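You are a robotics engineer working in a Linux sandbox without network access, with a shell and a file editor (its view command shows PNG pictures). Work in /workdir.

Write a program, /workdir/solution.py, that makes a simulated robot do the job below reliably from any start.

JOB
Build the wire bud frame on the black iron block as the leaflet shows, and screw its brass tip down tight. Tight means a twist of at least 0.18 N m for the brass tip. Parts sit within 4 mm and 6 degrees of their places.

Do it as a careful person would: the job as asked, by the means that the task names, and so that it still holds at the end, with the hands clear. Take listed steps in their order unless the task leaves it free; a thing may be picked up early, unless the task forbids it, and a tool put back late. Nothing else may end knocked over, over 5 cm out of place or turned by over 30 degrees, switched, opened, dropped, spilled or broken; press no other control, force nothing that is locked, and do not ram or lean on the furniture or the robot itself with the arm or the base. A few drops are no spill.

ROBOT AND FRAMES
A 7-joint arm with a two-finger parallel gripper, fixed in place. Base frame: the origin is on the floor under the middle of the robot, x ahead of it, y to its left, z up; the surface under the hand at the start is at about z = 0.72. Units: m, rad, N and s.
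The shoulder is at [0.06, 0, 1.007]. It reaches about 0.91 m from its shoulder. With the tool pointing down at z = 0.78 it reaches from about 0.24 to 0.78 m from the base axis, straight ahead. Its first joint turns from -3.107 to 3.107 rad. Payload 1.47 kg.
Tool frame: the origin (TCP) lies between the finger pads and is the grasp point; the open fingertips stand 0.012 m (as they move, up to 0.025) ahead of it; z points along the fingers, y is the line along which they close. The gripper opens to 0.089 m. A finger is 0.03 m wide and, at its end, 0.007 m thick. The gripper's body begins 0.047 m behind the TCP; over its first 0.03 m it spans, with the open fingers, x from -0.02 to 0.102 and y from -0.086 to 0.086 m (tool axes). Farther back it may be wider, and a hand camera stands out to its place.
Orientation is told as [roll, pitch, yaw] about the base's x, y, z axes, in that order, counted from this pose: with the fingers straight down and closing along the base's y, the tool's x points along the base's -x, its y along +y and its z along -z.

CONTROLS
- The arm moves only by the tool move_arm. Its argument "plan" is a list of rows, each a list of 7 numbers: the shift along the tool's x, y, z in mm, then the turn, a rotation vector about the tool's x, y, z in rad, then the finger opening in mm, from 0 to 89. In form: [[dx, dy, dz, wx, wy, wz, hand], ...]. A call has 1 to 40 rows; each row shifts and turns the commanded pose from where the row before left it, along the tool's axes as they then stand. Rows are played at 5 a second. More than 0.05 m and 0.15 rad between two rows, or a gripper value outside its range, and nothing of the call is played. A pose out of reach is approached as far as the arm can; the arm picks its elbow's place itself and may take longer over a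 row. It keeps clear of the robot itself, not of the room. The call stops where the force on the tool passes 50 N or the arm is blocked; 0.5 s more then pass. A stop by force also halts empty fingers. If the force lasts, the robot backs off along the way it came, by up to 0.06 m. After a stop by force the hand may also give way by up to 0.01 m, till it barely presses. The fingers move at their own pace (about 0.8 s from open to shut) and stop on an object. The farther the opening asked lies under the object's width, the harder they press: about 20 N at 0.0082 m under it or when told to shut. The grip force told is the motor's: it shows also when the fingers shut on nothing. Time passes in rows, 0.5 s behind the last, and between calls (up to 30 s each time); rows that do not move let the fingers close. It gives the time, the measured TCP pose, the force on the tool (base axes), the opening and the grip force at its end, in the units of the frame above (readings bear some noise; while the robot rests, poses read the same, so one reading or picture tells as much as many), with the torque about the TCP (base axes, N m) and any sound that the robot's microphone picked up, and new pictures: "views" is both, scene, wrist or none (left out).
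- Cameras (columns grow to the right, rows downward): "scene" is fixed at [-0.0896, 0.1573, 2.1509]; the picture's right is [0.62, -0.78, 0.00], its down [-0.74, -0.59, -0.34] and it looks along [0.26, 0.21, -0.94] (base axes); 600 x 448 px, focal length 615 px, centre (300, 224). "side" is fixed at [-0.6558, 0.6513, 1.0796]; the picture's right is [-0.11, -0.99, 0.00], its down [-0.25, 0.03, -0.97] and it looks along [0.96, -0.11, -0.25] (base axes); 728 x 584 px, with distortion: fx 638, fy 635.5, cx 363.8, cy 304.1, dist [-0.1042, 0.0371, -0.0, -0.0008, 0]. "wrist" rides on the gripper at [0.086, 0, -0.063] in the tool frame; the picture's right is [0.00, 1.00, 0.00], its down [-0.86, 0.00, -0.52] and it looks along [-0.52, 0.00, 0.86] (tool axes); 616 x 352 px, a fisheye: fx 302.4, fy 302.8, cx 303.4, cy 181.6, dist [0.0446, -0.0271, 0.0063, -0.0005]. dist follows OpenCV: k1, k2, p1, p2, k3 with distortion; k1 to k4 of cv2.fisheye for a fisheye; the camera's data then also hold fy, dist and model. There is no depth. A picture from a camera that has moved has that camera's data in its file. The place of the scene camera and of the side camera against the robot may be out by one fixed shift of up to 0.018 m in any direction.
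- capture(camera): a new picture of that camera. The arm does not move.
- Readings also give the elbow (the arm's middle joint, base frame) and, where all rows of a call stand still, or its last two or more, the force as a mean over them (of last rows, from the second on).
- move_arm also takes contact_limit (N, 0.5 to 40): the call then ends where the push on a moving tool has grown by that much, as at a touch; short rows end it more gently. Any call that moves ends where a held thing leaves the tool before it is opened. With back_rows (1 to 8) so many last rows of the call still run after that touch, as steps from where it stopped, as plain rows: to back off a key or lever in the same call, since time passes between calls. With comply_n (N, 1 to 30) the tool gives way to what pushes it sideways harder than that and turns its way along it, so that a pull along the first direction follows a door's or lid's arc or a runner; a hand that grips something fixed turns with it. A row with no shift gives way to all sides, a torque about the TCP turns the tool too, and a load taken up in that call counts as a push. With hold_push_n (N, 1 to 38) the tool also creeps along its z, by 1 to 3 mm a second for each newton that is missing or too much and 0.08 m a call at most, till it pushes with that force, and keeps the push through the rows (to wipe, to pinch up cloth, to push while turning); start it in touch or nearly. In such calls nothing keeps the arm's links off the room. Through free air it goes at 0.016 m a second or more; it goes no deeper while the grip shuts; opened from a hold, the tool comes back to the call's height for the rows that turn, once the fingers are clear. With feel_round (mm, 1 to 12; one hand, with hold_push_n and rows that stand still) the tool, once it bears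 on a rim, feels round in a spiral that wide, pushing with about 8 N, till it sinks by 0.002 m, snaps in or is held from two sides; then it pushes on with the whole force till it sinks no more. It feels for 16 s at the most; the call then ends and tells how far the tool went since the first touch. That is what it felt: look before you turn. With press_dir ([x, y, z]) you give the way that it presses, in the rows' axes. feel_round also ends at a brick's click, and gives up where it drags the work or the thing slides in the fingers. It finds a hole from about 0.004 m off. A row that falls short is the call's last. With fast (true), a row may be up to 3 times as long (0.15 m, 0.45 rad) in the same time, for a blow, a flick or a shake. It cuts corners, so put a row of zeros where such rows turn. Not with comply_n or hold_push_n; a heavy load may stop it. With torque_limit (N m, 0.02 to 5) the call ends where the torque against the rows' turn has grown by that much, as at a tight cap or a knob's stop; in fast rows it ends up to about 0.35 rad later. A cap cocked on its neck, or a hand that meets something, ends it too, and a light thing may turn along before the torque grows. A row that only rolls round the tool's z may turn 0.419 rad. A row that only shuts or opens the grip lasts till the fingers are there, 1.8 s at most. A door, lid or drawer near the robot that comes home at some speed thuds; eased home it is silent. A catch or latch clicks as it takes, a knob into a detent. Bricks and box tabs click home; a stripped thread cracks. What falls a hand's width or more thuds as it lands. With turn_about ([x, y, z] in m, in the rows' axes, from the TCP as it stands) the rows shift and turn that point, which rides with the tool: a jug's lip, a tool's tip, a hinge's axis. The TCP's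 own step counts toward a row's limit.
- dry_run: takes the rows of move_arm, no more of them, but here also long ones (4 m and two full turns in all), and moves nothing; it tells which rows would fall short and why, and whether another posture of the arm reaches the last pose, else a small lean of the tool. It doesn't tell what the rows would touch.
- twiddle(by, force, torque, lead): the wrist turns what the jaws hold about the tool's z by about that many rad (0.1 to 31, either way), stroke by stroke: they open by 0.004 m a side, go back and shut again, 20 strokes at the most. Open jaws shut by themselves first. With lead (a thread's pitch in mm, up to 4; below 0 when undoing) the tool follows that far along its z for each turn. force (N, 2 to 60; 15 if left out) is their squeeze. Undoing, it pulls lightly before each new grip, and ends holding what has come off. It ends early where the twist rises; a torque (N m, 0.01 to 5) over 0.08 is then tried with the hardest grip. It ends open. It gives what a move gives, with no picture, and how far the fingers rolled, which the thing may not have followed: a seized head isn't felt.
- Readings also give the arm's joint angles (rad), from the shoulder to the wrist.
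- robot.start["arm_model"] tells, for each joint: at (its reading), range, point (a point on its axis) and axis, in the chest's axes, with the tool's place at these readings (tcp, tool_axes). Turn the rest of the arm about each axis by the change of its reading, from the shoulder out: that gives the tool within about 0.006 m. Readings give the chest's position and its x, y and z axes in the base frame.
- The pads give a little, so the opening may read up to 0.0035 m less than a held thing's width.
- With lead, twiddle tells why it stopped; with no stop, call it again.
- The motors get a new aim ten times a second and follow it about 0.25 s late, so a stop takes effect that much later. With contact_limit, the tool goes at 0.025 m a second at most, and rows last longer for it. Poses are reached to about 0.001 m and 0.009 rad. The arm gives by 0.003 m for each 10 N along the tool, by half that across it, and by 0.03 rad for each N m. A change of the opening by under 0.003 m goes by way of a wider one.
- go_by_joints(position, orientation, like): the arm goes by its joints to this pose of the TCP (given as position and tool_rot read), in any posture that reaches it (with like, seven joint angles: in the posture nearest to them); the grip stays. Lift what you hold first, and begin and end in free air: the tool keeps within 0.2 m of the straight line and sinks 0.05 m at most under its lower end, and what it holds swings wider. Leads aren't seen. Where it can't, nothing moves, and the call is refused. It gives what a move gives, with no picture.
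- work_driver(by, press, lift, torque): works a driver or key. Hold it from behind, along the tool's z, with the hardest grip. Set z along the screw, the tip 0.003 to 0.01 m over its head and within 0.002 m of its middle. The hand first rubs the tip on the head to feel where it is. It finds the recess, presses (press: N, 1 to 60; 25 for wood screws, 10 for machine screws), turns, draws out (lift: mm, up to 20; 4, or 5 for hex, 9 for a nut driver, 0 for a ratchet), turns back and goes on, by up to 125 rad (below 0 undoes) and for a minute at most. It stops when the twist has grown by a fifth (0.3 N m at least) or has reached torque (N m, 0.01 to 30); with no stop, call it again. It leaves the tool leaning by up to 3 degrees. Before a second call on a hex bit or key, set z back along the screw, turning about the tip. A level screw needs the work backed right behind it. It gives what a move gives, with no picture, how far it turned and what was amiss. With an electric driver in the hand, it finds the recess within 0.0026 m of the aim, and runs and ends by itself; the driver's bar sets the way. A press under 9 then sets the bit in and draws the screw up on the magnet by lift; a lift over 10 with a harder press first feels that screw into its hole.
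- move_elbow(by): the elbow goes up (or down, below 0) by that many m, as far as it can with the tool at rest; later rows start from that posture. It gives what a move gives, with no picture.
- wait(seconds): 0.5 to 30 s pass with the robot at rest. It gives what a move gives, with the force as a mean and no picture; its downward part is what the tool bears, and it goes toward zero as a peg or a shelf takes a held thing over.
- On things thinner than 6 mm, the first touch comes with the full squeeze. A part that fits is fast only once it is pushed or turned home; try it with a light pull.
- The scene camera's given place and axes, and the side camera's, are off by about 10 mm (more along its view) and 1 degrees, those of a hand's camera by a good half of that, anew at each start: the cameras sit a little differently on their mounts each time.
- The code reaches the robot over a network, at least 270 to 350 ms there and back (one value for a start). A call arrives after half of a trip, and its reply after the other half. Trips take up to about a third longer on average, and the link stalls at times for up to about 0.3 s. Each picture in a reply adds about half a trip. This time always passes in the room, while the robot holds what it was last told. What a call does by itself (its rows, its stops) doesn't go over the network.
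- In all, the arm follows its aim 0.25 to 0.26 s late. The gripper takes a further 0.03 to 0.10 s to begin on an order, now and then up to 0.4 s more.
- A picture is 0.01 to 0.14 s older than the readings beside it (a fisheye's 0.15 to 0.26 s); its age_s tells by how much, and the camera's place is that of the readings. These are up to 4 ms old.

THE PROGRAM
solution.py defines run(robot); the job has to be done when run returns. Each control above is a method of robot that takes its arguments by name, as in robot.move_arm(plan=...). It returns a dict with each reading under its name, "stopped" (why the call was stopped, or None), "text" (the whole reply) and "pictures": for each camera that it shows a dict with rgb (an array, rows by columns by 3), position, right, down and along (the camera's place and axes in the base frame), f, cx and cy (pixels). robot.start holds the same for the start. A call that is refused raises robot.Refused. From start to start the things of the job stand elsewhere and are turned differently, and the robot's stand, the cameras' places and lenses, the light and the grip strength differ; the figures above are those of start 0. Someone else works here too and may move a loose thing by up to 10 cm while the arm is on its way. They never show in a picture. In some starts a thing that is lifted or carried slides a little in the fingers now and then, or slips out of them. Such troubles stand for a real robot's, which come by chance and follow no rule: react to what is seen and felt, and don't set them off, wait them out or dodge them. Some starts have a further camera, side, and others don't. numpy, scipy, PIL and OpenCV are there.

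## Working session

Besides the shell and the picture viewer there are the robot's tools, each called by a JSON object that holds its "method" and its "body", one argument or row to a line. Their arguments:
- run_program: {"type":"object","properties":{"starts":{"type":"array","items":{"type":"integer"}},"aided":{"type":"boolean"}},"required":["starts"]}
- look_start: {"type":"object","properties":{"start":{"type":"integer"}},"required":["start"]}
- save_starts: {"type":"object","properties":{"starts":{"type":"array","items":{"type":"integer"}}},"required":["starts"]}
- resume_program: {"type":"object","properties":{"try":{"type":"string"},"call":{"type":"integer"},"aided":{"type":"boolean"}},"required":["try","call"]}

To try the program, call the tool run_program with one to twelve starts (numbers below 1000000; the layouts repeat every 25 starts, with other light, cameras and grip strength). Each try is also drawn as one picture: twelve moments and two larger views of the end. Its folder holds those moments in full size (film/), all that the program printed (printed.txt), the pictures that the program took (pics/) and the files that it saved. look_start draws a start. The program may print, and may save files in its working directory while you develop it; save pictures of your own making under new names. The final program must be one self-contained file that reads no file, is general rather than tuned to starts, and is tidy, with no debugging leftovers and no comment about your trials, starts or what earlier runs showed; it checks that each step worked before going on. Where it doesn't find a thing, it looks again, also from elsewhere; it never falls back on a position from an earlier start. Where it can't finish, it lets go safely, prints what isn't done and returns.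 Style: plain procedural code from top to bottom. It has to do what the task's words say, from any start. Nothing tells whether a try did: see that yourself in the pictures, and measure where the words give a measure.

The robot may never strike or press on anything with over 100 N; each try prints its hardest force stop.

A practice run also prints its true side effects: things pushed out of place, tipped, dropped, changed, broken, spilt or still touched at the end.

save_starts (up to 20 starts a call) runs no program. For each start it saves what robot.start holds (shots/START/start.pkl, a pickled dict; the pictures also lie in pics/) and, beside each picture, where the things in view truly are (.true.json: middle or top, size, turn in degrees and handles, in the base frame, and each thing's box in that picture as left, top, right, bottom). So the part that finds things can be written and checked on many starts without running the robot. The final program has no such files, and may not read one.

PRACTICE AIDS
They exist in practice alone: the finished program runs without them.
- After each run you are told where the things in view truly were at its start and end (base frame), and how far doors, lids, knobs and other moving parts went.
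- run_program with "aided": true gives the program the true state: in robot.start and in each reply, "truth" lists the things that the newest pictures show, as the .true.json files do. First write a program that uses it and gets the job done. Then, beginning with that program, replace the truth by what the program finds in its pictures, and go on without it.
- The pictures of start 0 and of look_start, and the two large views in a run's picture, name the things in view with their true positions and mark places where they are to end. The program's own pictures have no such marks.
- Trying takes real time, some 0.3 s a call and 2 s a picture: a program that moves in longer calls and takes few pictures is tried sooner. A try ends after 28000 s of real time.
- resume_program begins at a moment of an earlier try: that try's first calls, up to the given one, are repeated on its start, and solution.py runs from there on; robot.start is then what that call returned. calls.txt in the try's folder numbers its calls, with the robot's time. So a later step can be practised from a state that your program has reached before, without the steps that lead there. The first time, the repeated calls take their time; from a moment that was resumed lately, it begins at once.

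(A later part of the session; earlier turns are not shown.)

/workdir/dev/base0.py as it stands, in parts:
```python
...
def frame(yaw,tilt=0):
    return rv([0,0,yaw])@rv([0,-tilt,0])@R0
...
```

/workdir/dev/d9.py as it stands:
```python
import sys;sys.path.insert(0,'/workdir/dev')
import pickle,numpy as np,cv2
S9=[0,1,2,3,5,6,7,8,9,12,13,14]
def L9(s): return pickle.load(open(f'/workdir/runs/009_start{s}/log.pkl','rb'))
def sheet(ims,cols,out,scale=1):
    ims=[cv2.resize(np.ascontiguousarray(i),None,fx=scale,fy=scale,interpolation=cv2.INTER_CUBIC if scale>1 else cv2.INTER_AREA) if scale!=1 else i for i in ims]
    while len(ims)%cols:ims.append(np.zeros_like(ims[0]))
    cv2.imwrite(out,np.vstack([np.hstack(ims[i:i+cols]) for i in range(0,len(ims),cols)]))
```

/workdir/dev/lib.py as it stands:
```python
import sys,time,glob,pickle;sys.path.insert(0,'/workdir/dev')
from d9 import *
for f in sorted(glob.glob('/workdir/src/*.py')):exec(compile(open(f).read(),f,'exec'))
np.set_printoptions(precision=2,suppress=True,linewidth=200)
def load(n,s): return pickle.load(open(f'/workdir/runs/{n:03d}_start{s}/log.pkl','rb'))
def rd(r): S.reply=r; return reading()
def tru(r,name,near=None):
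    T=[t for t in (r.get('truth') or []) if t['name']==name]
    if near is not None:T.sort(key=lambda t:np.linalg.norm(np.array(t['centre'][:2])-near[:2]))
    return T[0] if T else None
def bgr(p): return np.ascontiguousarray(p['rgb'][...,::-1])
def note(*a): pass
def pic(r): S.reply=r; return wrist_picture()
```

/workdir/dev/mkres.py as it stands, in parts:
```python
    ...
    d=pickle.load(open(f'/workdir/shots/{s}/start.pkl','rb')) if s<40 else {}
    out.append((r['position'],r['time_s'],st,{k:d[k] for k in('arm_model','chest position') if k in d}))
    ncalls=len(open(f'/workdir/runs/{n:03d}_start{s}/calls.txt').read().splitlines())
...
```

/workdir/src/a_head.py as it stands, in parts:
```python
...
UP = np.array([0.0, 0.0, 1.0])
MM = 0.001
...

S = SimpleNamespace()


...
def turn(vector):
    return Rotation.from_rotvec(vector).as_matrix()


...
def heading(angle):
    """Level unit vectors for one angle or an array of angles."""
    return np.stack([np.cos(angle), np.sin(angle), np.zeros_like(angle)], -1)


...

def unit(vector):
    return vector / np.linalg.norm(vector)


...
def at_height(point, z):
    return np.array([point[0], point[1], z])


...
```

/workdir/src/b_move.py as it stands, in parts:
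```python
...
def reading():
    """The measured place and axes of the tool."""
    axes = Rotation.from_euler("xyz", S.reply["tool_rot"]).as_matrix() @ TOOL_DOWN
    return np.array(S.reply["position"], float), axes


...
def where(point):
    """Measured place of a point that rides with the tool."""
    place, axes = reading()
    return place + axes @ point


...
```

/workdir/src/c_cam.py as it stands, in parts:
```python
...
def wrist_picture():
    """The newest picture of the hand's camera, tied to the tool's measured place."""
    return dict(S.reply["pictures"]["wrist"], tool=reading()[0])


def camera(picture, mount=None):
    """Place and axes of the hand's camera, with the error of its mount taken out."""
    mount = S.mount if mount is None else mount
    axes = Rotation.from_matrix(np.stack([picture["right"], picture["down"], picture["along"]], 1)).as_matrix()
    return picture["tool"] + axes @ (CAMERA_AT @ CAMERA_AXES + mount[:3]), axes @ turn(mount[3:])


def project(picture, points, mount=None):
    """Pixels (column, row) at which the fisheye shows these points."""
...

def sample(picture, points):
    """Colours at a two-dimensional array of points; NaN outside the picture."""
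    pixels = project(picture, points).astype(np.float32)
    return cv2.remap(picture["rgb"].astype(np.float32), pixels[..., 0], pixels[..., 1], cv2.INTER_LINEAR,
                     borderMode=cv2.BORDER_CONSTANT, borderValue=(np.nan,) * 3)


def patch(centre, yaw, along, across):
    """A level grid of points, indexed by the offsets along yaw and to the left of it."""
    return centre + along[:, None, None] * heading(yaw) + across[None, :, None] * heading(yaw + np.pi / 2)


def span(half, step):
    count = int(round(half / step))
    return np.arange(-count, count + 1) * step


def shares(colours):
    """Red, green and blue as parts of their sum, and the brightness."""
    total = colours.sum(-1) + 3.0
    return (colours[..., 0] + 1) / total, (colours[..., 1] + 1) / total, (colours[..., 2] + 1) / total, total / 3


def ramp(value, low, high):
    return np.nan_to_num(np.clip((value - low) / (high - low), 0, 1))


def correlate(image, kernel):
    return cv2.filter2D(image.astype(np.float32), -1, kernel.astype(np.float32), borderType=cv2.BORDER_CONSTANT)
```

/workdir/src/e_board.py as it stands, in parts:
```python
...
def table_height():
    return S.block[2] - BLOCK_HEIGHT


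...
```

View /workdir/v/a.png

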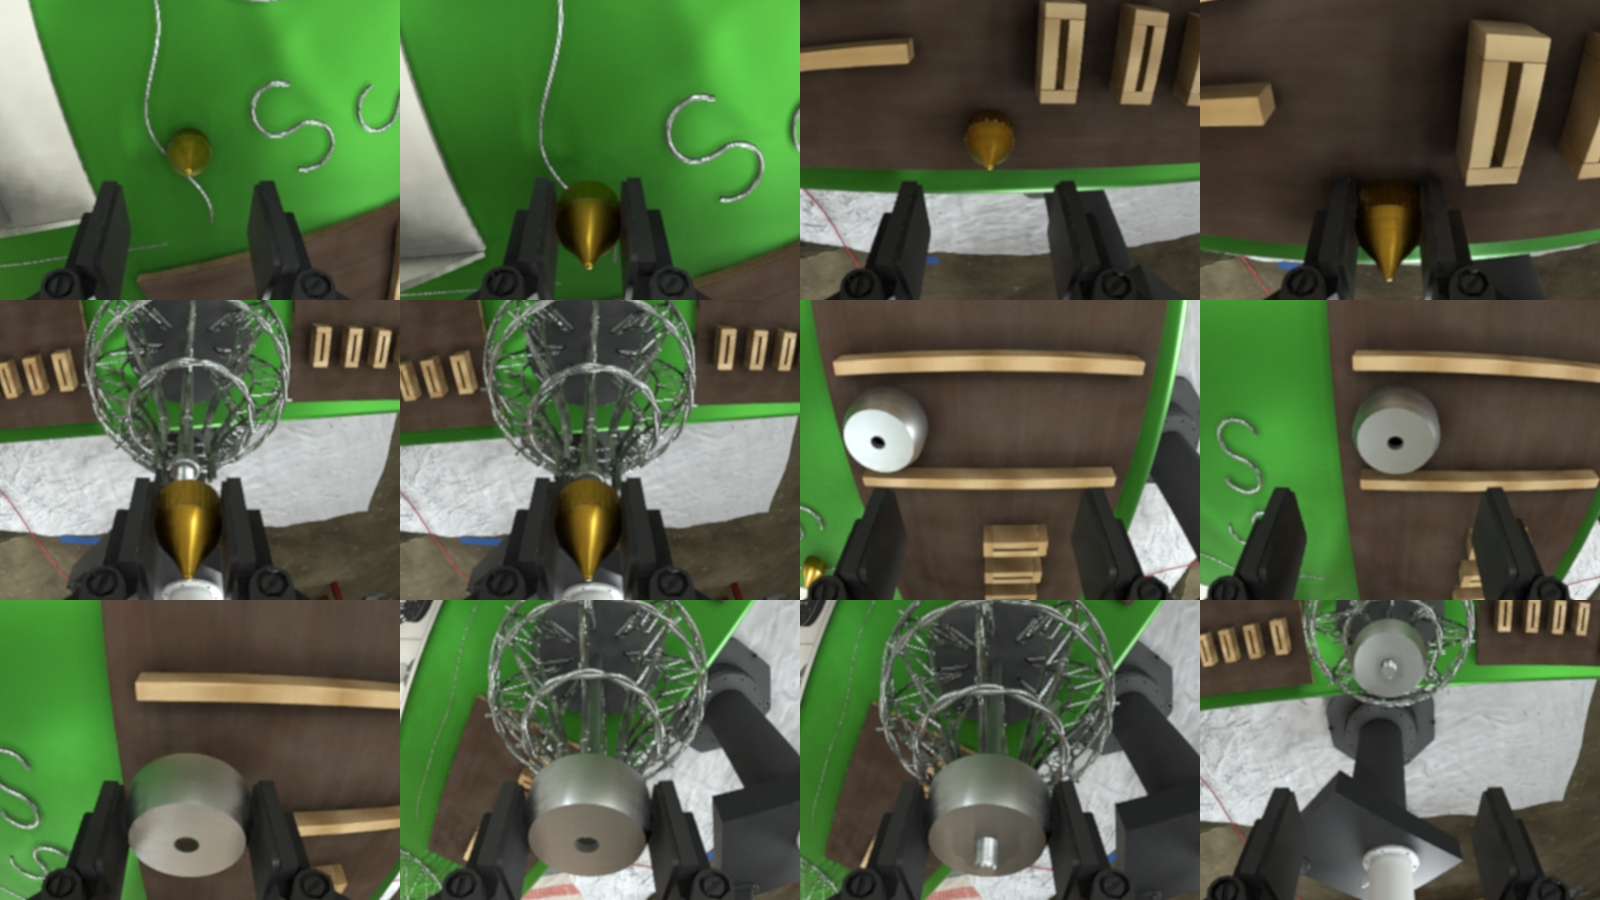

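```bash
cd /workdir && cat > /tmp/a.py <<'E'
exec(open('dev/lib.py').read())
cal=pickle.load(open('dev/cal9.pkl','rb'))
ims=[]
for s in S9:
    L=L9(s); S.mount,S.block,S.yaw=cal[s]
    P=[r for r in L if r.get('pictures') and 'wrist' in r['pictures']]
    l=next((tru(r,'leaflet') for r in P if tru(r,'leaflet')),None)
    a=np.round(np.mean([t['yaw'] for r in P for t in r['truth'] if t['name']=='wire rib'])/45)*45
    R=turn(UP*np.radians(a)); print(s,len(P),(np.array(l['centre'])-S.block)@R,l['yaw']-a+90,l['size'],end=' | ')
    for name in ('brass tip','crown cup'):
        c=np.array(next(tru(r,name) for r in P if tru(r,name))['centre'])
        V=[]
        for r in P:
            p=pic(r); u=project(p,c); d=np.linalg.norm(camera(p)[0]-c)
            if 30<u[0]<586 and 30<u[1]<322: V.append((d,u,p))
        V.sort(key=lambda v:v[0]); print(np.round([v[0] for v in V],2),end='')
        for d,u,p in (V+V)[:3]:
            ims.append(cv2.resize(cv2.getRectSubPix(bgr(p),(64,64),tuple(map(float,u))),None,fx=2,fy=2,interpolation=cv2.INTER_CUBIC))
    print()
sheet(ims,12,'v/a.png',1)
E
python3 /tmp/a.py
```

```text
0 17 [0.26 0.07 0.1 ] 8.0 [0.42, 0.193, 0.265] | [0.34 0.34 0.37 0.42 0.42 0.44 0.46 0.47 0.49 0.53 0.57 0.59][0.34 0.34 0.36 0.42 0.43 0.44 0.52 0.7  0.71]
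1 17 [0.29 0.07 0.1 ] -5.0 [0.42, 0.193, 0.265] | [0.35 0.35 0.46 0.47 0.47 0.52][0.34 0.34 0.34 0.36 0.38 0.39 0.4  0.47 0.55 0.6 ]
2 17 [0.24 0.02 0.1 ] 4.0 [0.42, 0.193, 0.265] | [0.34 0.35 0.35 0.38 0.38 0.43 0.46 0.51 0.67 0.7 ][0.35 0.36 0.36 0.39 0.43 0.49 0.53 0.58 0.75 0.77]
3 17 [0.33 0.07 0.1 ] -7.0 [0.42, 0.193, 0.265] | [0.34 0.34 0.36 0.44 0.44 0.58 0.7  0.74][0.34 0.34 0.39 0.41 0.46 0.47 0.5  0.57]
5 17 [0.31 0.04 0.1 ] -5.0 [0.42, 0.193, 0.265] | [0.35 0.35 0.36 0.37 0.37 0.39 0.4  0.4  0.43 0.43 0.47 0.48 0.56 0.57][0.34 0.35 0.37 0.37 0.4  0.4  0.44 0.44 0.47 0.53]
6 17 [0.27 0.06 0.1 ] -5.0 [0.42, 0.193, 0.265] | [0.35 0.35 0.4  0.43 0.48 0.49][0.34 0.34 0.38 0.4  0.4  0.43 0.43 0.43 0.43 0.45 0.46 0.46 0.5  0.52 0.6 ]
7 17 [0.21 0.04 0.1 ] -1.0 [0.42, 0.193, 0.265] | [0.32 0.33 0.33 0.34 0.35 0.39 0.42 0.47 0.63 0.67][0.34 0.34 0.36 0.37 0.45 0.47 0.54 0.7 ]
8 17 [0.25 0.03 0.1 ] 1.0 [0.42, 0.193, 0.265] | [0.36 0.36 0.38 0.45 0.47 0.53 0.58 0.7 ][0.34 0.35 0.37 0.4  0.4  0.42 0.43 0.43 0.44 0.48 0.51 0.54]
9 17 [0.29 0.09 0.1 ] 8.0 [0.42, 0.193, 0.265] | [0.33 0.34 0.34 0.36 0.39 0.42 0.44 0.45 0.57 0.58][0.34 0.34 0.35 0.37 0.38 0.41 0.43 0.45 0.45 0.52 0.53 0.58]
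12 17 [0.22 0.08 0.1 ] 6.0 [0.42, 0.193, 0.265] | [0.36 0.36 0.39 0.46 0.49 0.52 0.55 0.69][0.35 0.35 0.39 0.4  0.42 0.43 0.45 0.47 0.47 0.48 0.51 0.54 0.6  0.63]
13 17 [0.24 0.05 0.1 ] 1.0 [0.42, 0.193, 0.265] | [0.35 0.35 0.39 0.39 0.4  0.43 0.44 0.46 0.57 0.57][0.35 0.35 0.36 0.42 0.43 0.45 0.48 0.49]
14 17 [0.26 0.08 0.1 ] -6.0 [0.42, 0.193, 0.265] | [0.35 0.36 0.38 0.39 0.46 0.47 0.79][0.35 0.35 0.35 0.39 0.39 0.46 0.48 0.55 0.69]
```

View /workdir/v/a.png

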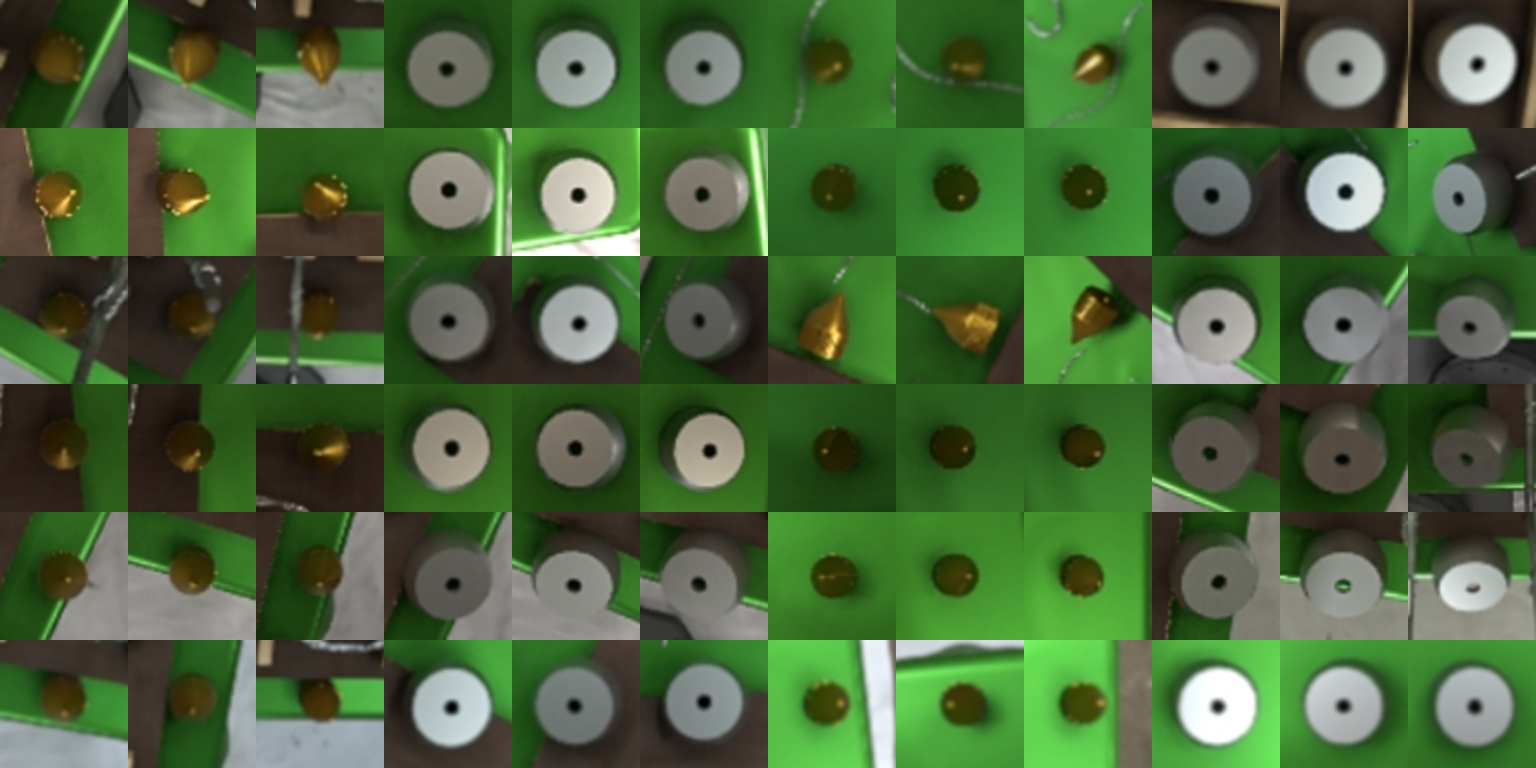

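```bash
cd /workdir && cat > /tmp/a.py <<'E'
exec(open('dev/lib.py').read())
from camu import grid
L=load(14,1);M=load(15,1)
vars(S).update(L[-1]['state'])
def draw(r,base,prof,z=5):
    p=pic(r); u=project(p,base+UP*.015); x0,y0=int(u[0])-75,min(int(u[1])-70,352-140)
    im=cv2.resize((255*(bgr(p)[y0:y0+140,x0:x0+150]/255)**.7).astype(np.uint8),None,fx=z,fy=z,interpolation=cv2.INTER_CUBIC)
    for h,rr in prof:
        q=project(p,base+UP*h*MM+rr*MM*heading(np.arange(40)*np.pi/20))
        for a in q: cv2.circle(im,(int((a[0]-x0+.5)*z),int((a[1]-y0+.5)*z)),1,(255,0,255),-1)
    return im
r=L[86]; a=draw(r,at_height(S.block,.9735),[(0,13),(11,13),(18,11),(26,5.5),(36,1)])
r=M[15]; b=draw(r,at_height(S.block+[.0005,0,0],.944),[(0,25),(22,21.5),(22,4.7)])
sheet([a,b],2,'v/a.png')
E
python3 /tmp/a.py
```

```text
(no output)
```

View /workdir/v/a.png

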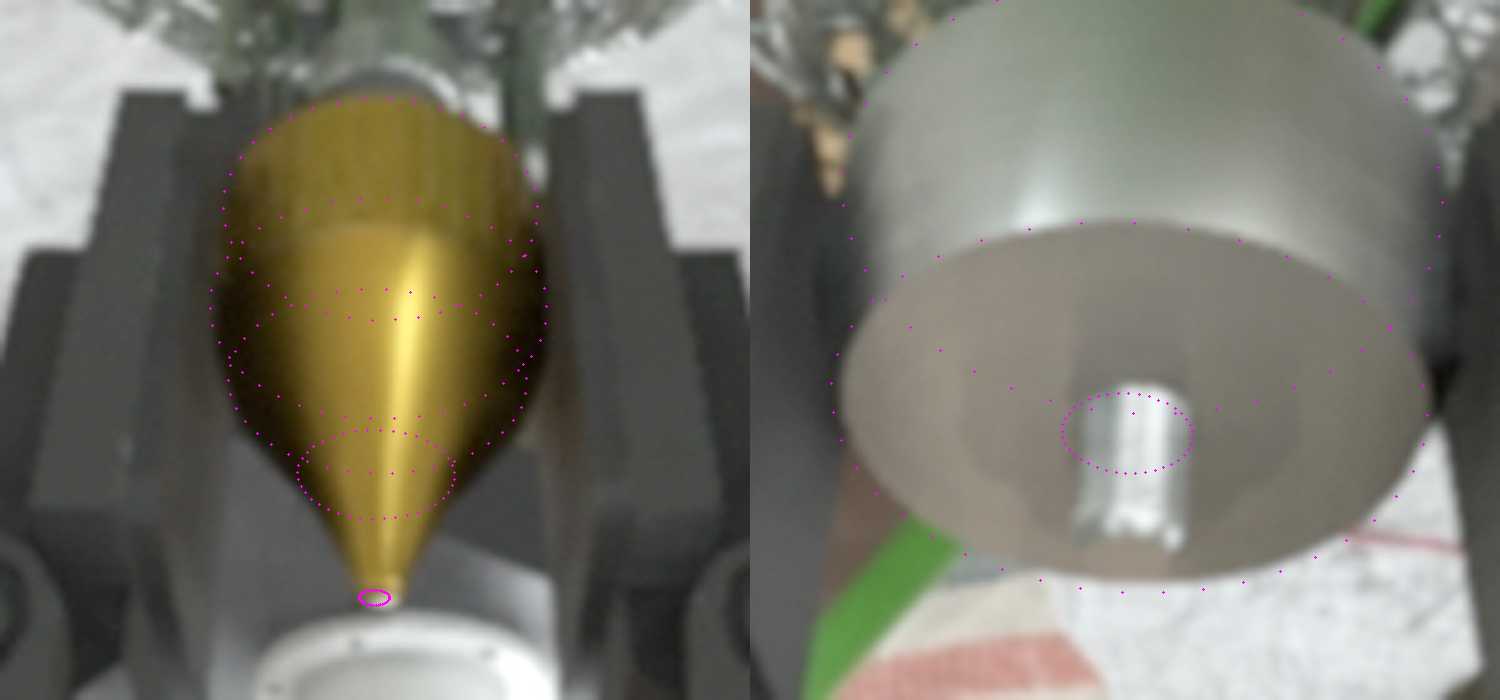

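```bash
cd /workdir && python3 - <<'E'
s=open('src/a_head.py').read()
s=s.replace("S = SimpleNamespace()\n",'''# The other parts. Heights count from a part's middle; seat is that middle's height over the block's top.
BAND = SimpleNamespace(name="woven band", radius=0.0905, wire=0.0032, wires=(-0.010, 0.010), half=0.0115, seat=0.0635)
LARGE_HOOP = SimpleNamespace(name="large hoop", radius=0.0725, wire=0.005, wires=(0.0,), half=0.0035, seat=0.121)
SMALL_HOOP = SimpleNamespace(name="small hoop", radius=0.036, wire=0.005, wires=(0.0,), half=0.0035, seat=0.166)
CUP = SimpleNamespace(name="crown cup", radius=0.025, half=0.011, seat=0.205,
                      profile=np.array([(-11, 25), (4, 25), (11, 21)]) * MM)
TIP = SimpleNamespace(name="brass tip", radius=0.013, half=0.018, seat=0.234,
                      profile=np.array([(-18, 13), (-4.5, 13), (0, 11.2), (8, 5.8), (18, 1.3)]) * MM)

S = SimpleNamespace()
''')
s=s.replace('''def unit(vector):
    return vector / np.linalg.norm(vector)
''','''def unit(vector):
    return vector / (np.linalg.norm(vector, axis=-1, keepdims=True) + 1e-12)
''')
open('src/a_head.py','w').write(s)
s=open('src/c_cam.py').read()
s=s.replace('''def sample(picture, points):
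    """Colours at a two-dimensional array of points; NaN outside the picture."""
    pixels = project(picture, points).astype(np.float32)
    return cv2.remap(picture["rgb"].astype(np.float32), pixels[..., 0], pixels[..., 1], cv2.INTER_LINEAR,
''','''def sample(picture, points, layer="rgb"):
    """The picture's values at a two-dimensional array of points; NaN outside the picture."""
    pixels = project(picture, points).astype(np.float32)
    return cv2.remap(np.asarray(picture[layer], np.float32), pixels[..., 0], pixels[..., 1], cv2.INTER_LINEAR,
''')
s=s.replace('''    return dict(S.reply["pictures"]["wrist"], tool=reading()[0])
''','''    picture = dict(S.reply["pictures"]["wrist"], tool=reading()[0])
    smooth = cv2.GaussianBlur(picture["rgb"].astype(np.float32), (0, 0), 0.7)
    red, green, blue, _ = shares(smooth + 2)
    picture["tone"] = np.sqrt(smooth + 10)
    picture["brass"] = ramp(red - blue, 0.20, 0.38) * ramp(red - green, -0.14, -0.02)
    return picture
''')
open('src/c_cam.py','w').write(s)
E
cat > src/g_parts.py <<'E'


# ---------------------------------------------------------------- seeing rings, cup and tip

def spokes(axes, count):
    """Unit vectors all round each of several axes."""
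    first = unit(np.cross(axes, [0.59, 0.47, 0.66]))
    angles = np.arange(count)[:, None] * 2 * np.pi / count
    return first[:, None] * np.cos(angles) + np.cross(axes, first)[:, None] * np.sin(angles)


def circle_edges(picture, centres, axes, radius, count):
    """Points round several circles, and the directions that lead across each circle in the picture."""
    outward = spokes(axes, count)
    points = centres[:, None] + radius * outward
    return points, unit(np.cross(np.cross(axes[:, None], outward), points - camera(picture)[0]))


def silhouette(picture, centres, axes, profile):
    """Points on the outline of a round solid in several poses, with outward directions and weights."""
    outward = spokes(unit(centres - camera(picture)[0]), 20)
    along = (outward * axes[:, None]).sum(-1, keepdims=True)
    across = outward - along * axes[:, None]
    extent = along * profile[:, 0] + np.linalg.norm(across, axis=-1, keepdims=True) * profile[:, 1]
    farthest = profile[extent.argmax(-1)]
    corners = centres[:, None] + farthest[..., :1] * axes[:, None] + farthest[..., 1:] * unit(across)
    sides = np.roll(corners, -1, 1) - corners
    normals = unit(outward + np.roll(outward, -1, 1))
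    lengths = np.abs((sides * unit(np.roll(outward, -1, 1) - outward)).sum(-1))
    points = np.concatenate([corners + sides * share for share in (0.17, 0.5, 0.83)], 1)
    return points, np.tile(normals, (1, 3, 1)), np.tile(lengths / lengths.sum(1, keepdims=True), 3) / 3


def pixel_size(picture, centres):
    return np.linalg.norm(centres.mean(0) - camera(picture)[0]) / picture["f"]


def step_across(picture, points, across):
    """How clearly the colour changes across an outline, from 0 to 1 at each of its points."""
    change = sample(picture, points + across, "tone") - sample(picture, points - across, "tone")
    return np.nan_to_num(np.tanh(np.linalg.norm(change, axis=-1) / 2.0), nan=0.2)


def ring_match(picture, part, centres, axes):
    """How well a ring in each of these poses follows a wire in the picture."""
    total = 0.0
    for height in part.wires:
        points, across = circle_edges(picture, centres + height * axes, axes, part.radius, 72)
        clear = 0.7 * part.wire + 1.2 * pixel_size(picture, centres)
        left, one, other, right = (sample(picture, points + across * offset, "tone")
                                   for offset in (-clear, -0.2 * part.wire, 0.2 * part.wire, clear))
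        wire = (one + other) / 2
        contrast = np.minimum(np.linalg.norm(wire - left, axis=-1), np.linalg.norm(wire - right, axis=-1))
        grey = ramp(wire[..., 2] / wire.max(-1), 0.72, 0.85)
        total += np.where(np.isnan(contrast), 0.2, np.tanh(contrast / 2.5) * grey).mean(1)
    return total / len(part.wires)


def cup_match(picture, centres, axes):
    """How well the cup in each of these poses explains the picture: its hole, its even top, its outline."""
    pixel = pixel_size(picture, centres)
    tops = centres + CUP.half * axes
    hole, rim = (circle_edges(picture, tops, axes, radius, 24) for radius in (0.0047, CUP.profile[-1, 1]))
    outline, outward, weights = silhouette(picture, centres, axes, CUP.profile)
    face = np.nan_to_num(sample(picture, tops[:, None] + 0.013 * spokes(axes, 16), "tone"))
    even = ramp(face.std(1).max(-1), 1.6, 0.6) * ramp((face[..., 2] / (face.max(-1) + 0.01)).mean(1), 0.75, 0.86)
    edges = (0.35 * step_across(picture, hole[0], hole[1] * 1.3 * pixel).mean(1)
             + 0.4 * step_across(picture, rim[0], rim[1] * 1.5 * pixel).mean(1)
             + 0.25 * (step_across(picture, outline, outward * 1.5 * pixel) * weights).sum(1))
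    return edges * (0.3 + 0.7 * even)


def tip_match(picture, centres, axes):
    """How well the tip's outline in each of these poses parts brass from what is not brass."""
    pixel = pixel_size(picture, centres)
    outline, outward, weights = silhouette(picture, centres, axes, TIP.profile)
    total = 0.0
    for offset in (1.3 * pixel, 1.3 * pixel + 0.002):
        inside, outside = (sample(picture, outline + outward * way, "brass") for way in (-offset, offset))
        total += (np.nan_to_num(inside - outside) * weights).sum(1)
    return total / 2


def match(pictures, part, centres, axes):
    if part is CUP:
        return np.mean([cup_match(picture, centres, axes) for picture in pictures], 0)
    if part is TIP:
        return np.mean([tip_match(picture, centres, axes) for picture in pictures], 0)
    return np.mean([ring_match(picture, part, centres, axes) for picture in pictures], 0)


def fit_part(pictures, part, centre, axis, shifts, tilts, frame=np.eye(3), rounds=14):
    """Searches round a pose for the one that matches the pictures best: its match, middle and axis.

    shifts and tilts tell how far to search along and about the axes of the frame.
    """
    random = np.random.default_rng(0)
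    spread = np.r_[shifts, tilts]

    def poses(trials):
        steps = np.clip(trials, -3, 3) * spread
        return centre + steps[:, :3] @ frame.T, Rotation.from_rotvec(steps[:, 3:] @ frame.T).apply(axis)

    mean, scatter, best = np.zeros(6), np.eye(6), np.zeros((1, 6))
    for count in [600] + [160] * rounds:
        trials = np.vstack([best, random.multivariate_normal(mean, scatter, count)])
        scores = match(pictures, part, *poses(trials)) - 0.002 * (trials ** 2).sum(1)
        leaders = trials[np.argsort(-scores)[:20]]
        weights = np.linspace(2, 0.1, 20) / 21
        scatter = 0.25 * scatter + 0.75 * np.cov(leaders.T, aweights=weights)
        mean, best = weights @ leaders, leaders[:1]
    centres, axes = poses(best)
    return float(match(pictures, part, centres, axes)[0]), centres[0], axes[0]


def likely_places(picture, part, centre, half):
    """The few places on the table near centre that look most like the part."""
    step = 1.5 * MM
    points = patch(at_height(centre, table_height() + 0.024), 0.0, span(half, step), span(half, step))
    radius = np.hypot(*np.meshgrid(span(part.radius + 0.012, step), span(part.radius + 0.012, step)))

    def mean_within(image, inner, outer):
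        zone = (radius >= inner) & (radius < outer)
        return correlate(np.nan_to_num(image), zone / zone.sum())

    tone = np.nan_to_num(sample(picture, points, "tone"))
    grey = ramp(tone[..., 2] / (tone.max(-1) + 0.01), 0.75, 0.86)
    if part is TIP:
        brass = sample(picture, points, "brass")
        score = mean_within(brass, 0, 0.011) - mean_within(brass, 0.020, 0.025)
    elif part is CUP:
        green = tone[..., 1]
        face = mean_within(green, 0.008, 0.016)
        uneven = np.sqrt(np.abs(mean_within(green ** 2, 0.008, 0.016) - face ** 2))
        hole = np.abs(face - mean_within(green, 0, 0.003))
        score = np.tanh(hole / 3) * ramp(uneven, 1.5, 0.2) * mean_within(grey, 0.008, 0.016) ** 2
    else:
        ridge = cv2.morphologyEx(tone[..., 2], cv2.MORPH_TOPHAT, np.ones((7, 7), np.uint8))
        score = mean_within(np.tanh(ridge / 2) * grey, part.radius - 0.003, part.radius + 0.003)
    peaks = np.argwhere((score == ndimage.maximum_filter(score, 13)) & (score > 0.15))
    return [points[tuple(peak)] for peak in sorted(peaks, key=lambda peak: -score[tuple(peak)])[:3]]


def spot_part(pictures, part, centre, half):
    """The best match of the part on the table near centre: its match, middle and axis."""
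    places = []
    for place in (place for picture in pictures for place in likely_places(picture, part, centre, half)):
        if all(np.linalg.norm(place - other) > 0.008 for other in places):
            places.append(place)
    drop = 0.010 if part is CUP else 0.004
    found = [fit_part(pictures, part, place - drop * UP, UP, [0.004, 0.004, 0.005], [0.12, 0.12, 0.0], rounds=6)
             for place in places]
    if not found:
        return 0.0, centre, UP
    _, centre, axis = max(found, key=lambda fit: fit[0])
    guesses = [axis, UP] + (list(unit(heading(np.arange(6) * np.pi / 3) + 0.2 * UP)) if part is TIP else [])
    tilt = 0.25 if part is TIP else 0.003 / part.radius
    return max((fit_part(pictures, part, centre, guess, [0.003] * 3, [tilt] * 3) for guess in guesses),
               key=lambda fit: fit[0])
E
cat > dev/e8.py <<'E'
exec(open('dev/lib.py').read())
cal=pickle.load(open('dev/cal9.pkl','rb'))
NAMES={'brass tip':TIP,'crown cup':CUP,'woven wire band':BAND,'large twisted hoop':LARGE_HOOP,'small twisted hoop':SMALL_HOOP}
for s in S9:
    L=L9(s); S.mount,S.block,S.yaw=cal[s]
    P=[r for r in L if r.get('pictures') and 'wrist' in r['pictures']]
    print(s,end=' ')
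    for name in sys.argv[1:]:
        name=[n for n in NAMES if name in n][0];part=NAMES[name]
        t=next(tru(r,name) for r in P if tru(r,name)); c=np.array(t['centre'])
        V=[]
        for r in P:
            p=pic(r); u=project(p,c); d=np.linalg.norm(camera(p)[0]-c); m=part.radius/d*300+10
            if m<u[0]<616-m and m<u[1]<352-m-40: V.append((d,u,p))
        V.sort(key=lambda v:v[0]); a=V[0][2]
        b=max(V[1:5],key=lambda v:np.linalg.norm(unit(camera(v[2])[0]-c)-unit(camera(a)[0]-c)))[2]
        t0=time.time(); sc,ce,ax=spot_part([a,b],part,c+[.05,.05,0],.4 if part in(CUP,TIP) else .25)
        print(f'| {name[:5]} {sc:.2f}',np.round((ce-c)*1000).astype(int),f'tilt {np.degrees(np.arccos(ax[2])):.0f}/{t["tilt"]} {time.time()-t0:.1f}s',end=' ')
    print()
E
python3 dev/e8.py tip cup & python3 dev/e8.py band large small > /tmp/o; wait; cat /tmp/o
```

```text
0 | brass 0.79 [2 4 1] tilt 12/24 3.3s | crown 0.89 [1 0 0] tilt 5/0 2.6s 
1 | brass 0.45 [-2  2 -5] tilt 40/0 4.5s | crown 0.96 [1 0 1] tilt 4/0 3.0s 
2 | brass 0.68 [-3  4 -2] tilt 18/24 3.7s | crown 0.94 [-1 -1 -4] tilt 3/0 2.9s 
3 | brass 0.40 [  7  -5 -11] tilt 41/0 3.1s | crown 0.62 [ -35 -199    7] tilt 34/13 2.8s 
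5 | brass 0.77 [ 4  2 -1] tilt 17/0 2.7s | crown 0.95 [ 0 -2 -2] tilt 2/0 2.6s 
6 | brass 0.76 [-2  0  6] tilt 80/89 3.4s | crown 0.88 [ 0 -1  0] tilt 4/0 3.1s 
7 | brass 0.70 [ 1  1 -5] tilt 10/0 3.0s | crown 0.89 [-1  1  3] tilt 1/0 2.7s 
8 | brass 0.61 [-2  9  5] tilt 41/0 3.6s | crown 0.77 [-1  1  3] tilt 12/12 3.4s 
9 | brass 0.61 [ 0  2 -4] tilt 34/0 3.0s | crown 0.83 [-1  0  0] tilt 13/13 2.4s 
12 | brass 0.53 [ 0 -1 -4] tilt 43/0 3.1s | crown 0.86 [1 0 2] tilt 12/13 2.4s 
13 | brass 0.53 [  2   1 -12] tilt 16/0 2.8s | crown 0.90 [ 1 -1  0] tilt 3/0 2.3s 
14 | brass 0.45 [  1  -1 -12] tilt 30/0 3.0s | crown 0.97 [ 0  1 -4] tilt 11/0 2.1s 
0 | woven 0.62 [0 1 1] tilt 1/0 3.5s | large 0.89 [-1  1 -1] tilt 1/0 1.7s | small 0.72 [-1  0  1] tilt 2/0 2.2s 
1 | woven 0.61 [2 0 0] tilt 2/0 3.8s | large 0.89 [ 1  0 -1] tilt 2/0 2.4s | small 0.46 [ 0 -1 -7] tilt 4/0 2.7s 
2 | woven 0.70 [0 1 1] tilt 1/0 4.3s | large 0.84 [-1  0  0] tilt 1/0 1.9s | small 0.81 [0 1 1] tilt 2/0 1.9s 
3 | woven 0.56 [0 0 1] tilt 1/0 4.1s | large 0.85 [1 1 3] tilt 2/0 1.7s | small 0.65 [ 1  1 -3] tilt 11/0 2.1s 
5 | woven 0.66 [ 1 -1  0] tilt 1/0 3.9s | large 0.85 [1 1 2] tilt 1/0 1.6s | small 0.63 [ 2 -1  1] tilt 1/0 2.0s 
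6 | woven 0.65 [ 1 -1  2] tilt 1/0 3.7s | large 0.89 [ 0 -1  0] tilt 1/0 2.4s | small 0.75 [2 0 1] tilt 5/0 1.9s 
7 | woven 0.67 [ 1 -2 -2] tilt 2/0 3.5s | large 0.83 [ 0  0 -3] tilt 1/0 1.7s | small 0.72 [ 1 -1  0] tilt 4/0 1.7s 
8 | woven 0.55 [ 1 -1  1] tilt 0/0 3.2s | large 0.78 [-1  1  1] tilt 3/0 1.6s | small 0.79 [ 0 -1  1] tilt 2/0 1.7s 
9 | woven 0.69 [ 0 -1  1] tilt 1/0 3.8s | large 0.88 [ 0  0 -1] tilt 1/0 1.8s | small 0.65 [ 2 -1  3] tilt 3/0 1.9s 
12 | woven 0.64 [-3 -1 -1] tilt 0/0 3.2s | large 0.82 [ 0 -1  2] tilt 1/0 1.6s | small 0.80 [-2 -1 -1] tilt 2/0 1.7s 
13 | woven 0.65 [ 0 -1  0] tilt 1/0 3.8s | large 0.84 [ 0 -2  2] tilt 2/0 1.9s | small 0.48 [ 0 -1  0] tilt 5/0 1.9s 
14 | woven 0.66 [-1 -1  0] tilt 0/0 3.9s | large 0.87 [0 0 1] tilt 2/0 1.7s | small 0.73 [ 0 -1  0] tilt 1/0 1.7s 
```

```bash
cd /workdir && python3 - <<'E'
s=open('src/g_parts.py').read()
old=s[s.index("    total = 0.0\n    for offset in (1.3 * pixel"):s.index("def match(")]
new='''    inside, outside = (np.nan_to_num(sample(picture, outline + outward * way * (2 * pixel + 0.001), "brass"))
                       for way in (-1, 1))
    edge = step_across(picture, outline, outward * 1.3 * pixel)
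    return ((inside - outside) * (0.3 + 0.7 * edge) * weights).sum(1)


'''
s=s.replace(old,new)
open('src/g_parts.py','w').write(s)
E
cat > /tmp/a.py <<'E'
exec(open('dev/lib.py').read())
cal=pickle.load(open('dev/cal9.pkl','rb'))
ims=[]
for s in S9:
    L=L9(s); S.mount,S.block,S.yaw=cal[s]
    P=[r for r in L if r.get('pictures') and 'wrist' in r['pictures']]
    c=np.array(next(tru(r,'brass tip') for r in P if tru(r,'brass tip'))['centre'])
    V=[]
    for r in P:
        p=pic(r); u=project(p,c); d=np.linalg.norm(camera(p)[0]-c)
        if 30<u[0]<586 and 30<u[1]<322: V.append((d,u,p))
    V.sort(key=lambda v:v[0]); d,u,p=V[0]
    x,y=map(int,u); print(s,*[tuple(map(int,q)) for q in p['rgb'][y,x:x+16:2]])
    for im in (bgr(p),np.dstack([(p['brass']*255).astype(np.uint8)]*3)):
        ims.append(cv2.resize(cv2.getRectSubPix(im,(48,48),tuple(map(float,u))),None,fx=3,fy=3,interpolation=cv2.INTER_NEAREST))
sheet(ims,8,'v/a.png',1)
E
python3 /tmp/a.py;python3 dev/e8.py tip
```

```text
0 (87, 66, 15) (86, 66, 15) (79, 60, 14) (64, 50, 13) (71, 64, 32) (55, 70, 32) (31, 74, 17) (80, 153, 62)
1 (57, 59, 5) (74, 70, 11) (89, 85, 23) (56, 62, 6) (45, 58, 7) (46, 72, 15) (52, 103, 34) (51, 116, 38)
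2 (114, 80, 17) (116, 83, 16) (189, 165, 79) (161, 160, 74) (67, 86, 13) (65, 110, 32) (57, 118, 35) (58, 122, 36)
3 (47, 50, 4) (41, 45, 3) (41, 47, 4) (40, 48, 4) (38, 48, 3) (36, 48, 3) (37, 54, 9) (33, 67, 20)
5 (51, 39, 5) (57, 42, 7) (56, 40, 6) (55, 38, 6) (52, 36, 7) (49, 34, 10) (43, 32, 19) (45, 42, 33)
6 (111, 82, 18) (146, 112, 38) (130, 98, 29) (95, 73, 19) (73, 85, 27) (59, 112, 39) (55, 120, 39) (59, 125, 41)
7 (66, 50, 13) (44, 36, 0) (41, 39, 3) (42, 40, 5) (43, 42, 6) (45, 43, 8) (43, 55, 14) (38, 73, 19)
8 (29, 28, 0) (29, 29, 1) (29, 28, 1) (29, 30, 0) (28, 30, 1) (25, 28, 0) (24, 32, 2) (20, 38, 6)
9 (50, 41, 1) (56, 46, 0) (64, 52, 7) (70, 55, 16) (74, 58, 21) (77, 60, 26) (92, 81, 64) (138, 136, 129)
12 (67, 63, 11) (70, 67, 14) (61, 60, 10) (60, 60, 10) (59, 61, 11) (48, 56, 8) (52, 65, 20) (37, 67, 16)
13 (69, 54, 9) (63, 48, 7) (61, 49, 7) (57, 49, 6) (57, 49, 8) (51, 51, 5) (73, 103, 36) (66, 133, 48)
14 (63, 70, 7) (68, 72, 7) (123, 117, 44) (129, 118, 53) (76, 84, 26) (86, 146, 60) (82, 173, 66) (69, 157, 54)
0 | brass 0.75 [1 3 1] tilt 16/24 3.4s 
1 | brass 0.47 [-4  1  0] tilt 28/0 4.0s 
2 | brass 0.66 [-1  4  1] tilt 7/24 4.4s 
3 | brass 0.47 [ 5 -2 -7] tilt 41/0 4.3s 
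5 | brass 0.62 [ 4  2 -1] tilt 17/0 3.8s 
6 | brass 0.84 [-2  1  6] tilt 91/89 3.3s 
7 | brass 0.57 [ 0 -1 -4] tilt 10/0 3.2s 
8 | brass 0.60 [0 3 6] tilt 4/0 3.2s 
9 | brass 0.71 [1 1 2] tilt 10/0 2.9s 
12 | brass 0.51 [ 0  0 -3] tilt 43/0 3.3s 
13 | brass 0.50 [ 3  1 -5] tilt 16/0 2.8s 
14 | brass 0.51 [ 0 -1 -9] tilt 30/0 3.2s 
```

View /workdir/v/a.png

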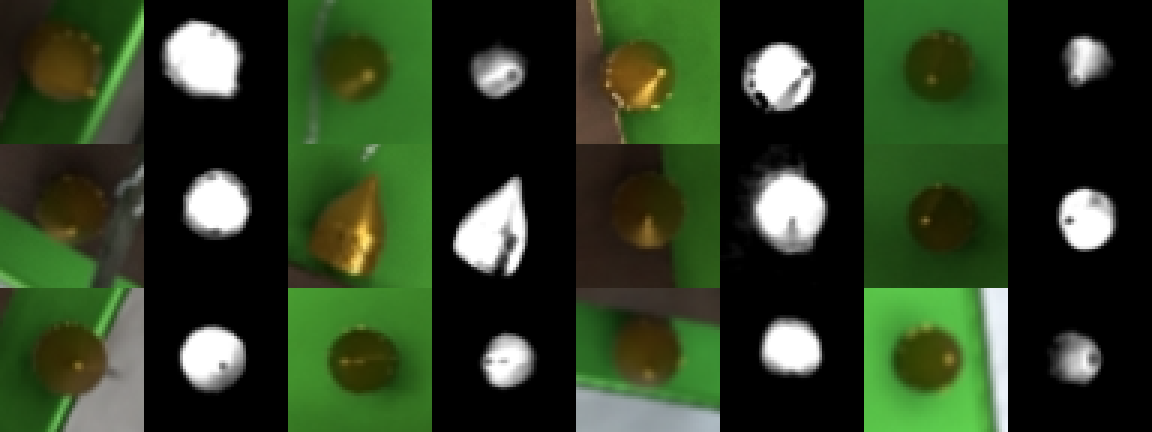

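```bash
cd /workdir && python3 - <<'E'
s=open('src/c_cam.py').read()
s=s.replace('''ramp(red - blue, 0.20, 0.38) * ramp(red - green, -0.14, -0.02)''','''ramp(blue / red, 0.55, 0.35) * ramp(green / red, 1.75, 1.35)''')
s=s.replace("shares(smooth + 2)","shares(smooth)")
open('src/c_cam.py','w').write(s)
E
python3 dev/e8.py tip; python3 - <<'E'
exec(open('dev/lib.py').read())
for n,s in ((14,1),):
    L=load(n,s)
    for i in (5,20,36,75): print(L[i]['text'].replace('\n',' | ')[:420])
print(pickle.load(open('shots/0/start.pkl','rb'))['arm_model']['range'])
E
```

```text
0 | brass 0.77 [1 1 0] tilt 23/24 4.8s 
1 | brass 0.79 [-3  2  5] tilt 8/0 4.8s 
2 | brass 0.80 [-1  3  0] tilt 13/24 4.5s 
3 | brass 0.63 [1 1 5] tilt 5/0 4.7s 
5 | brass 0.68 [0 1 0] tilt 2/0 4.2s 
6 | brass 0.88 [-3  1  7] tilt 87/89 4.6s 
7 | brass 0.57 [ 2  0 -4] tilt 14/0 4.4s 
8 | brass 0.76 [0 1 3] tilt 4/0 4.9s 
9 | brass 0.89 [1 1 2] tilt 9/0 4.3s 
12 | brass 0.88 [-1  1  4] tilt 3/0 4.4s 
13 | brass 0.73 [ 4  1 -3] tilt 17/0 3.7s 
14 | brass 0.93 [ 0  0 -1] tilt 5/0 3.7s 
time_s: 270.4 | position: [0.6785, 0.0174, 0.7582] | tool_rot: [0.251, 0.003, -0.96] | wrist_force: [0.6, 0.3, 0.3] | mean force: [0.23, 0.13, 0.16] | ft_torque: [0.03, 0.02, 0.01] | finger_gap: 0.0063 | grasp_force: 27.2 | joint angles: [-0.979, 1.34, 1.306, 1.707, -1.382, 1.033, -1.508] | elbow: [0.2637, -0.2131, 1.0611] | joints allow a turn about the tool's z of: [5.934, -1.571] | chest position: [0.0, 0.0, 1.007
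time_s: 304.4 | position: [0.1873, 0.6239, 0.7532] | tool_rot: [0.002, 0.503, -1.187] | wrist_force: [-0.6, 0.5, 0.9] | mean force: [-0.01, -0.02, 0.61] | ft_torque: [0.03, -0.02, -0.01] | finger_gap: 0.0773 | grasp_force: 28.0 | joint angles: [0.49, 1.018, 0.866, 1.824, -0.983, 0.34, -0.11] | elbow: [0.2775, 0.1618, 1.1324] | joints allow a turn about the tool's z of: [4.538, -2.967] | chest position: [0.0, 0.0, 1.0
time_s: 341.8 | position: [0.7343, 0.0678, 0.7686] | tool_rot: [0.0, 0.002, 2.321] | wrist_force: [-0.5, -0.4, -0.6] | mean force: [0.01, 0.08, 0.08] | ft_torque: [0.0, -0.01, -0.03] | finger_gap: 0.0379 | grasp_force: 0.1 | joint angles: [-0.293, 1.091, 0.693, 1.14, -0.677, 1.129, 1.223] | elbow: [0.3334, -0.0463, 1.1067] | joints allow a turn about the tool's z of: [2.269, -4.363] | chest position: [0.0, 0.0, 1.007
time_s: 415.0 | position: [0.75, 0.3367, 0.748] | tool_rot: [0.002, 0.222, -2.684] | wrist_force: [0.2, 0.4, 0.4] | mean force: [-0.12, 0.26, 0.28] | ft_torque: [0.0, 0.02, -0.03] | finger_gap: 0.0257 | grasp_force: 28.0 | joint angles: [0.195, 1.393, 0.792, 0.674, -0.881, 1.059, 0.244] | elbow: [0.3395, 0.0938, 1.0229] | joints allow a turn about the tool's z of: [2.967, -3.316] | chest position: [0.0, 0.0, 1.0071] 
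[[-3.05433, 3.05433], [-2.02458, 2.05949], [-3.05433, 3.05433], [-0.05236, 3.15905], [-3.05433, 3.05433], [-1.65806, 3.10669], [-3.05433, 3.05433]]
```

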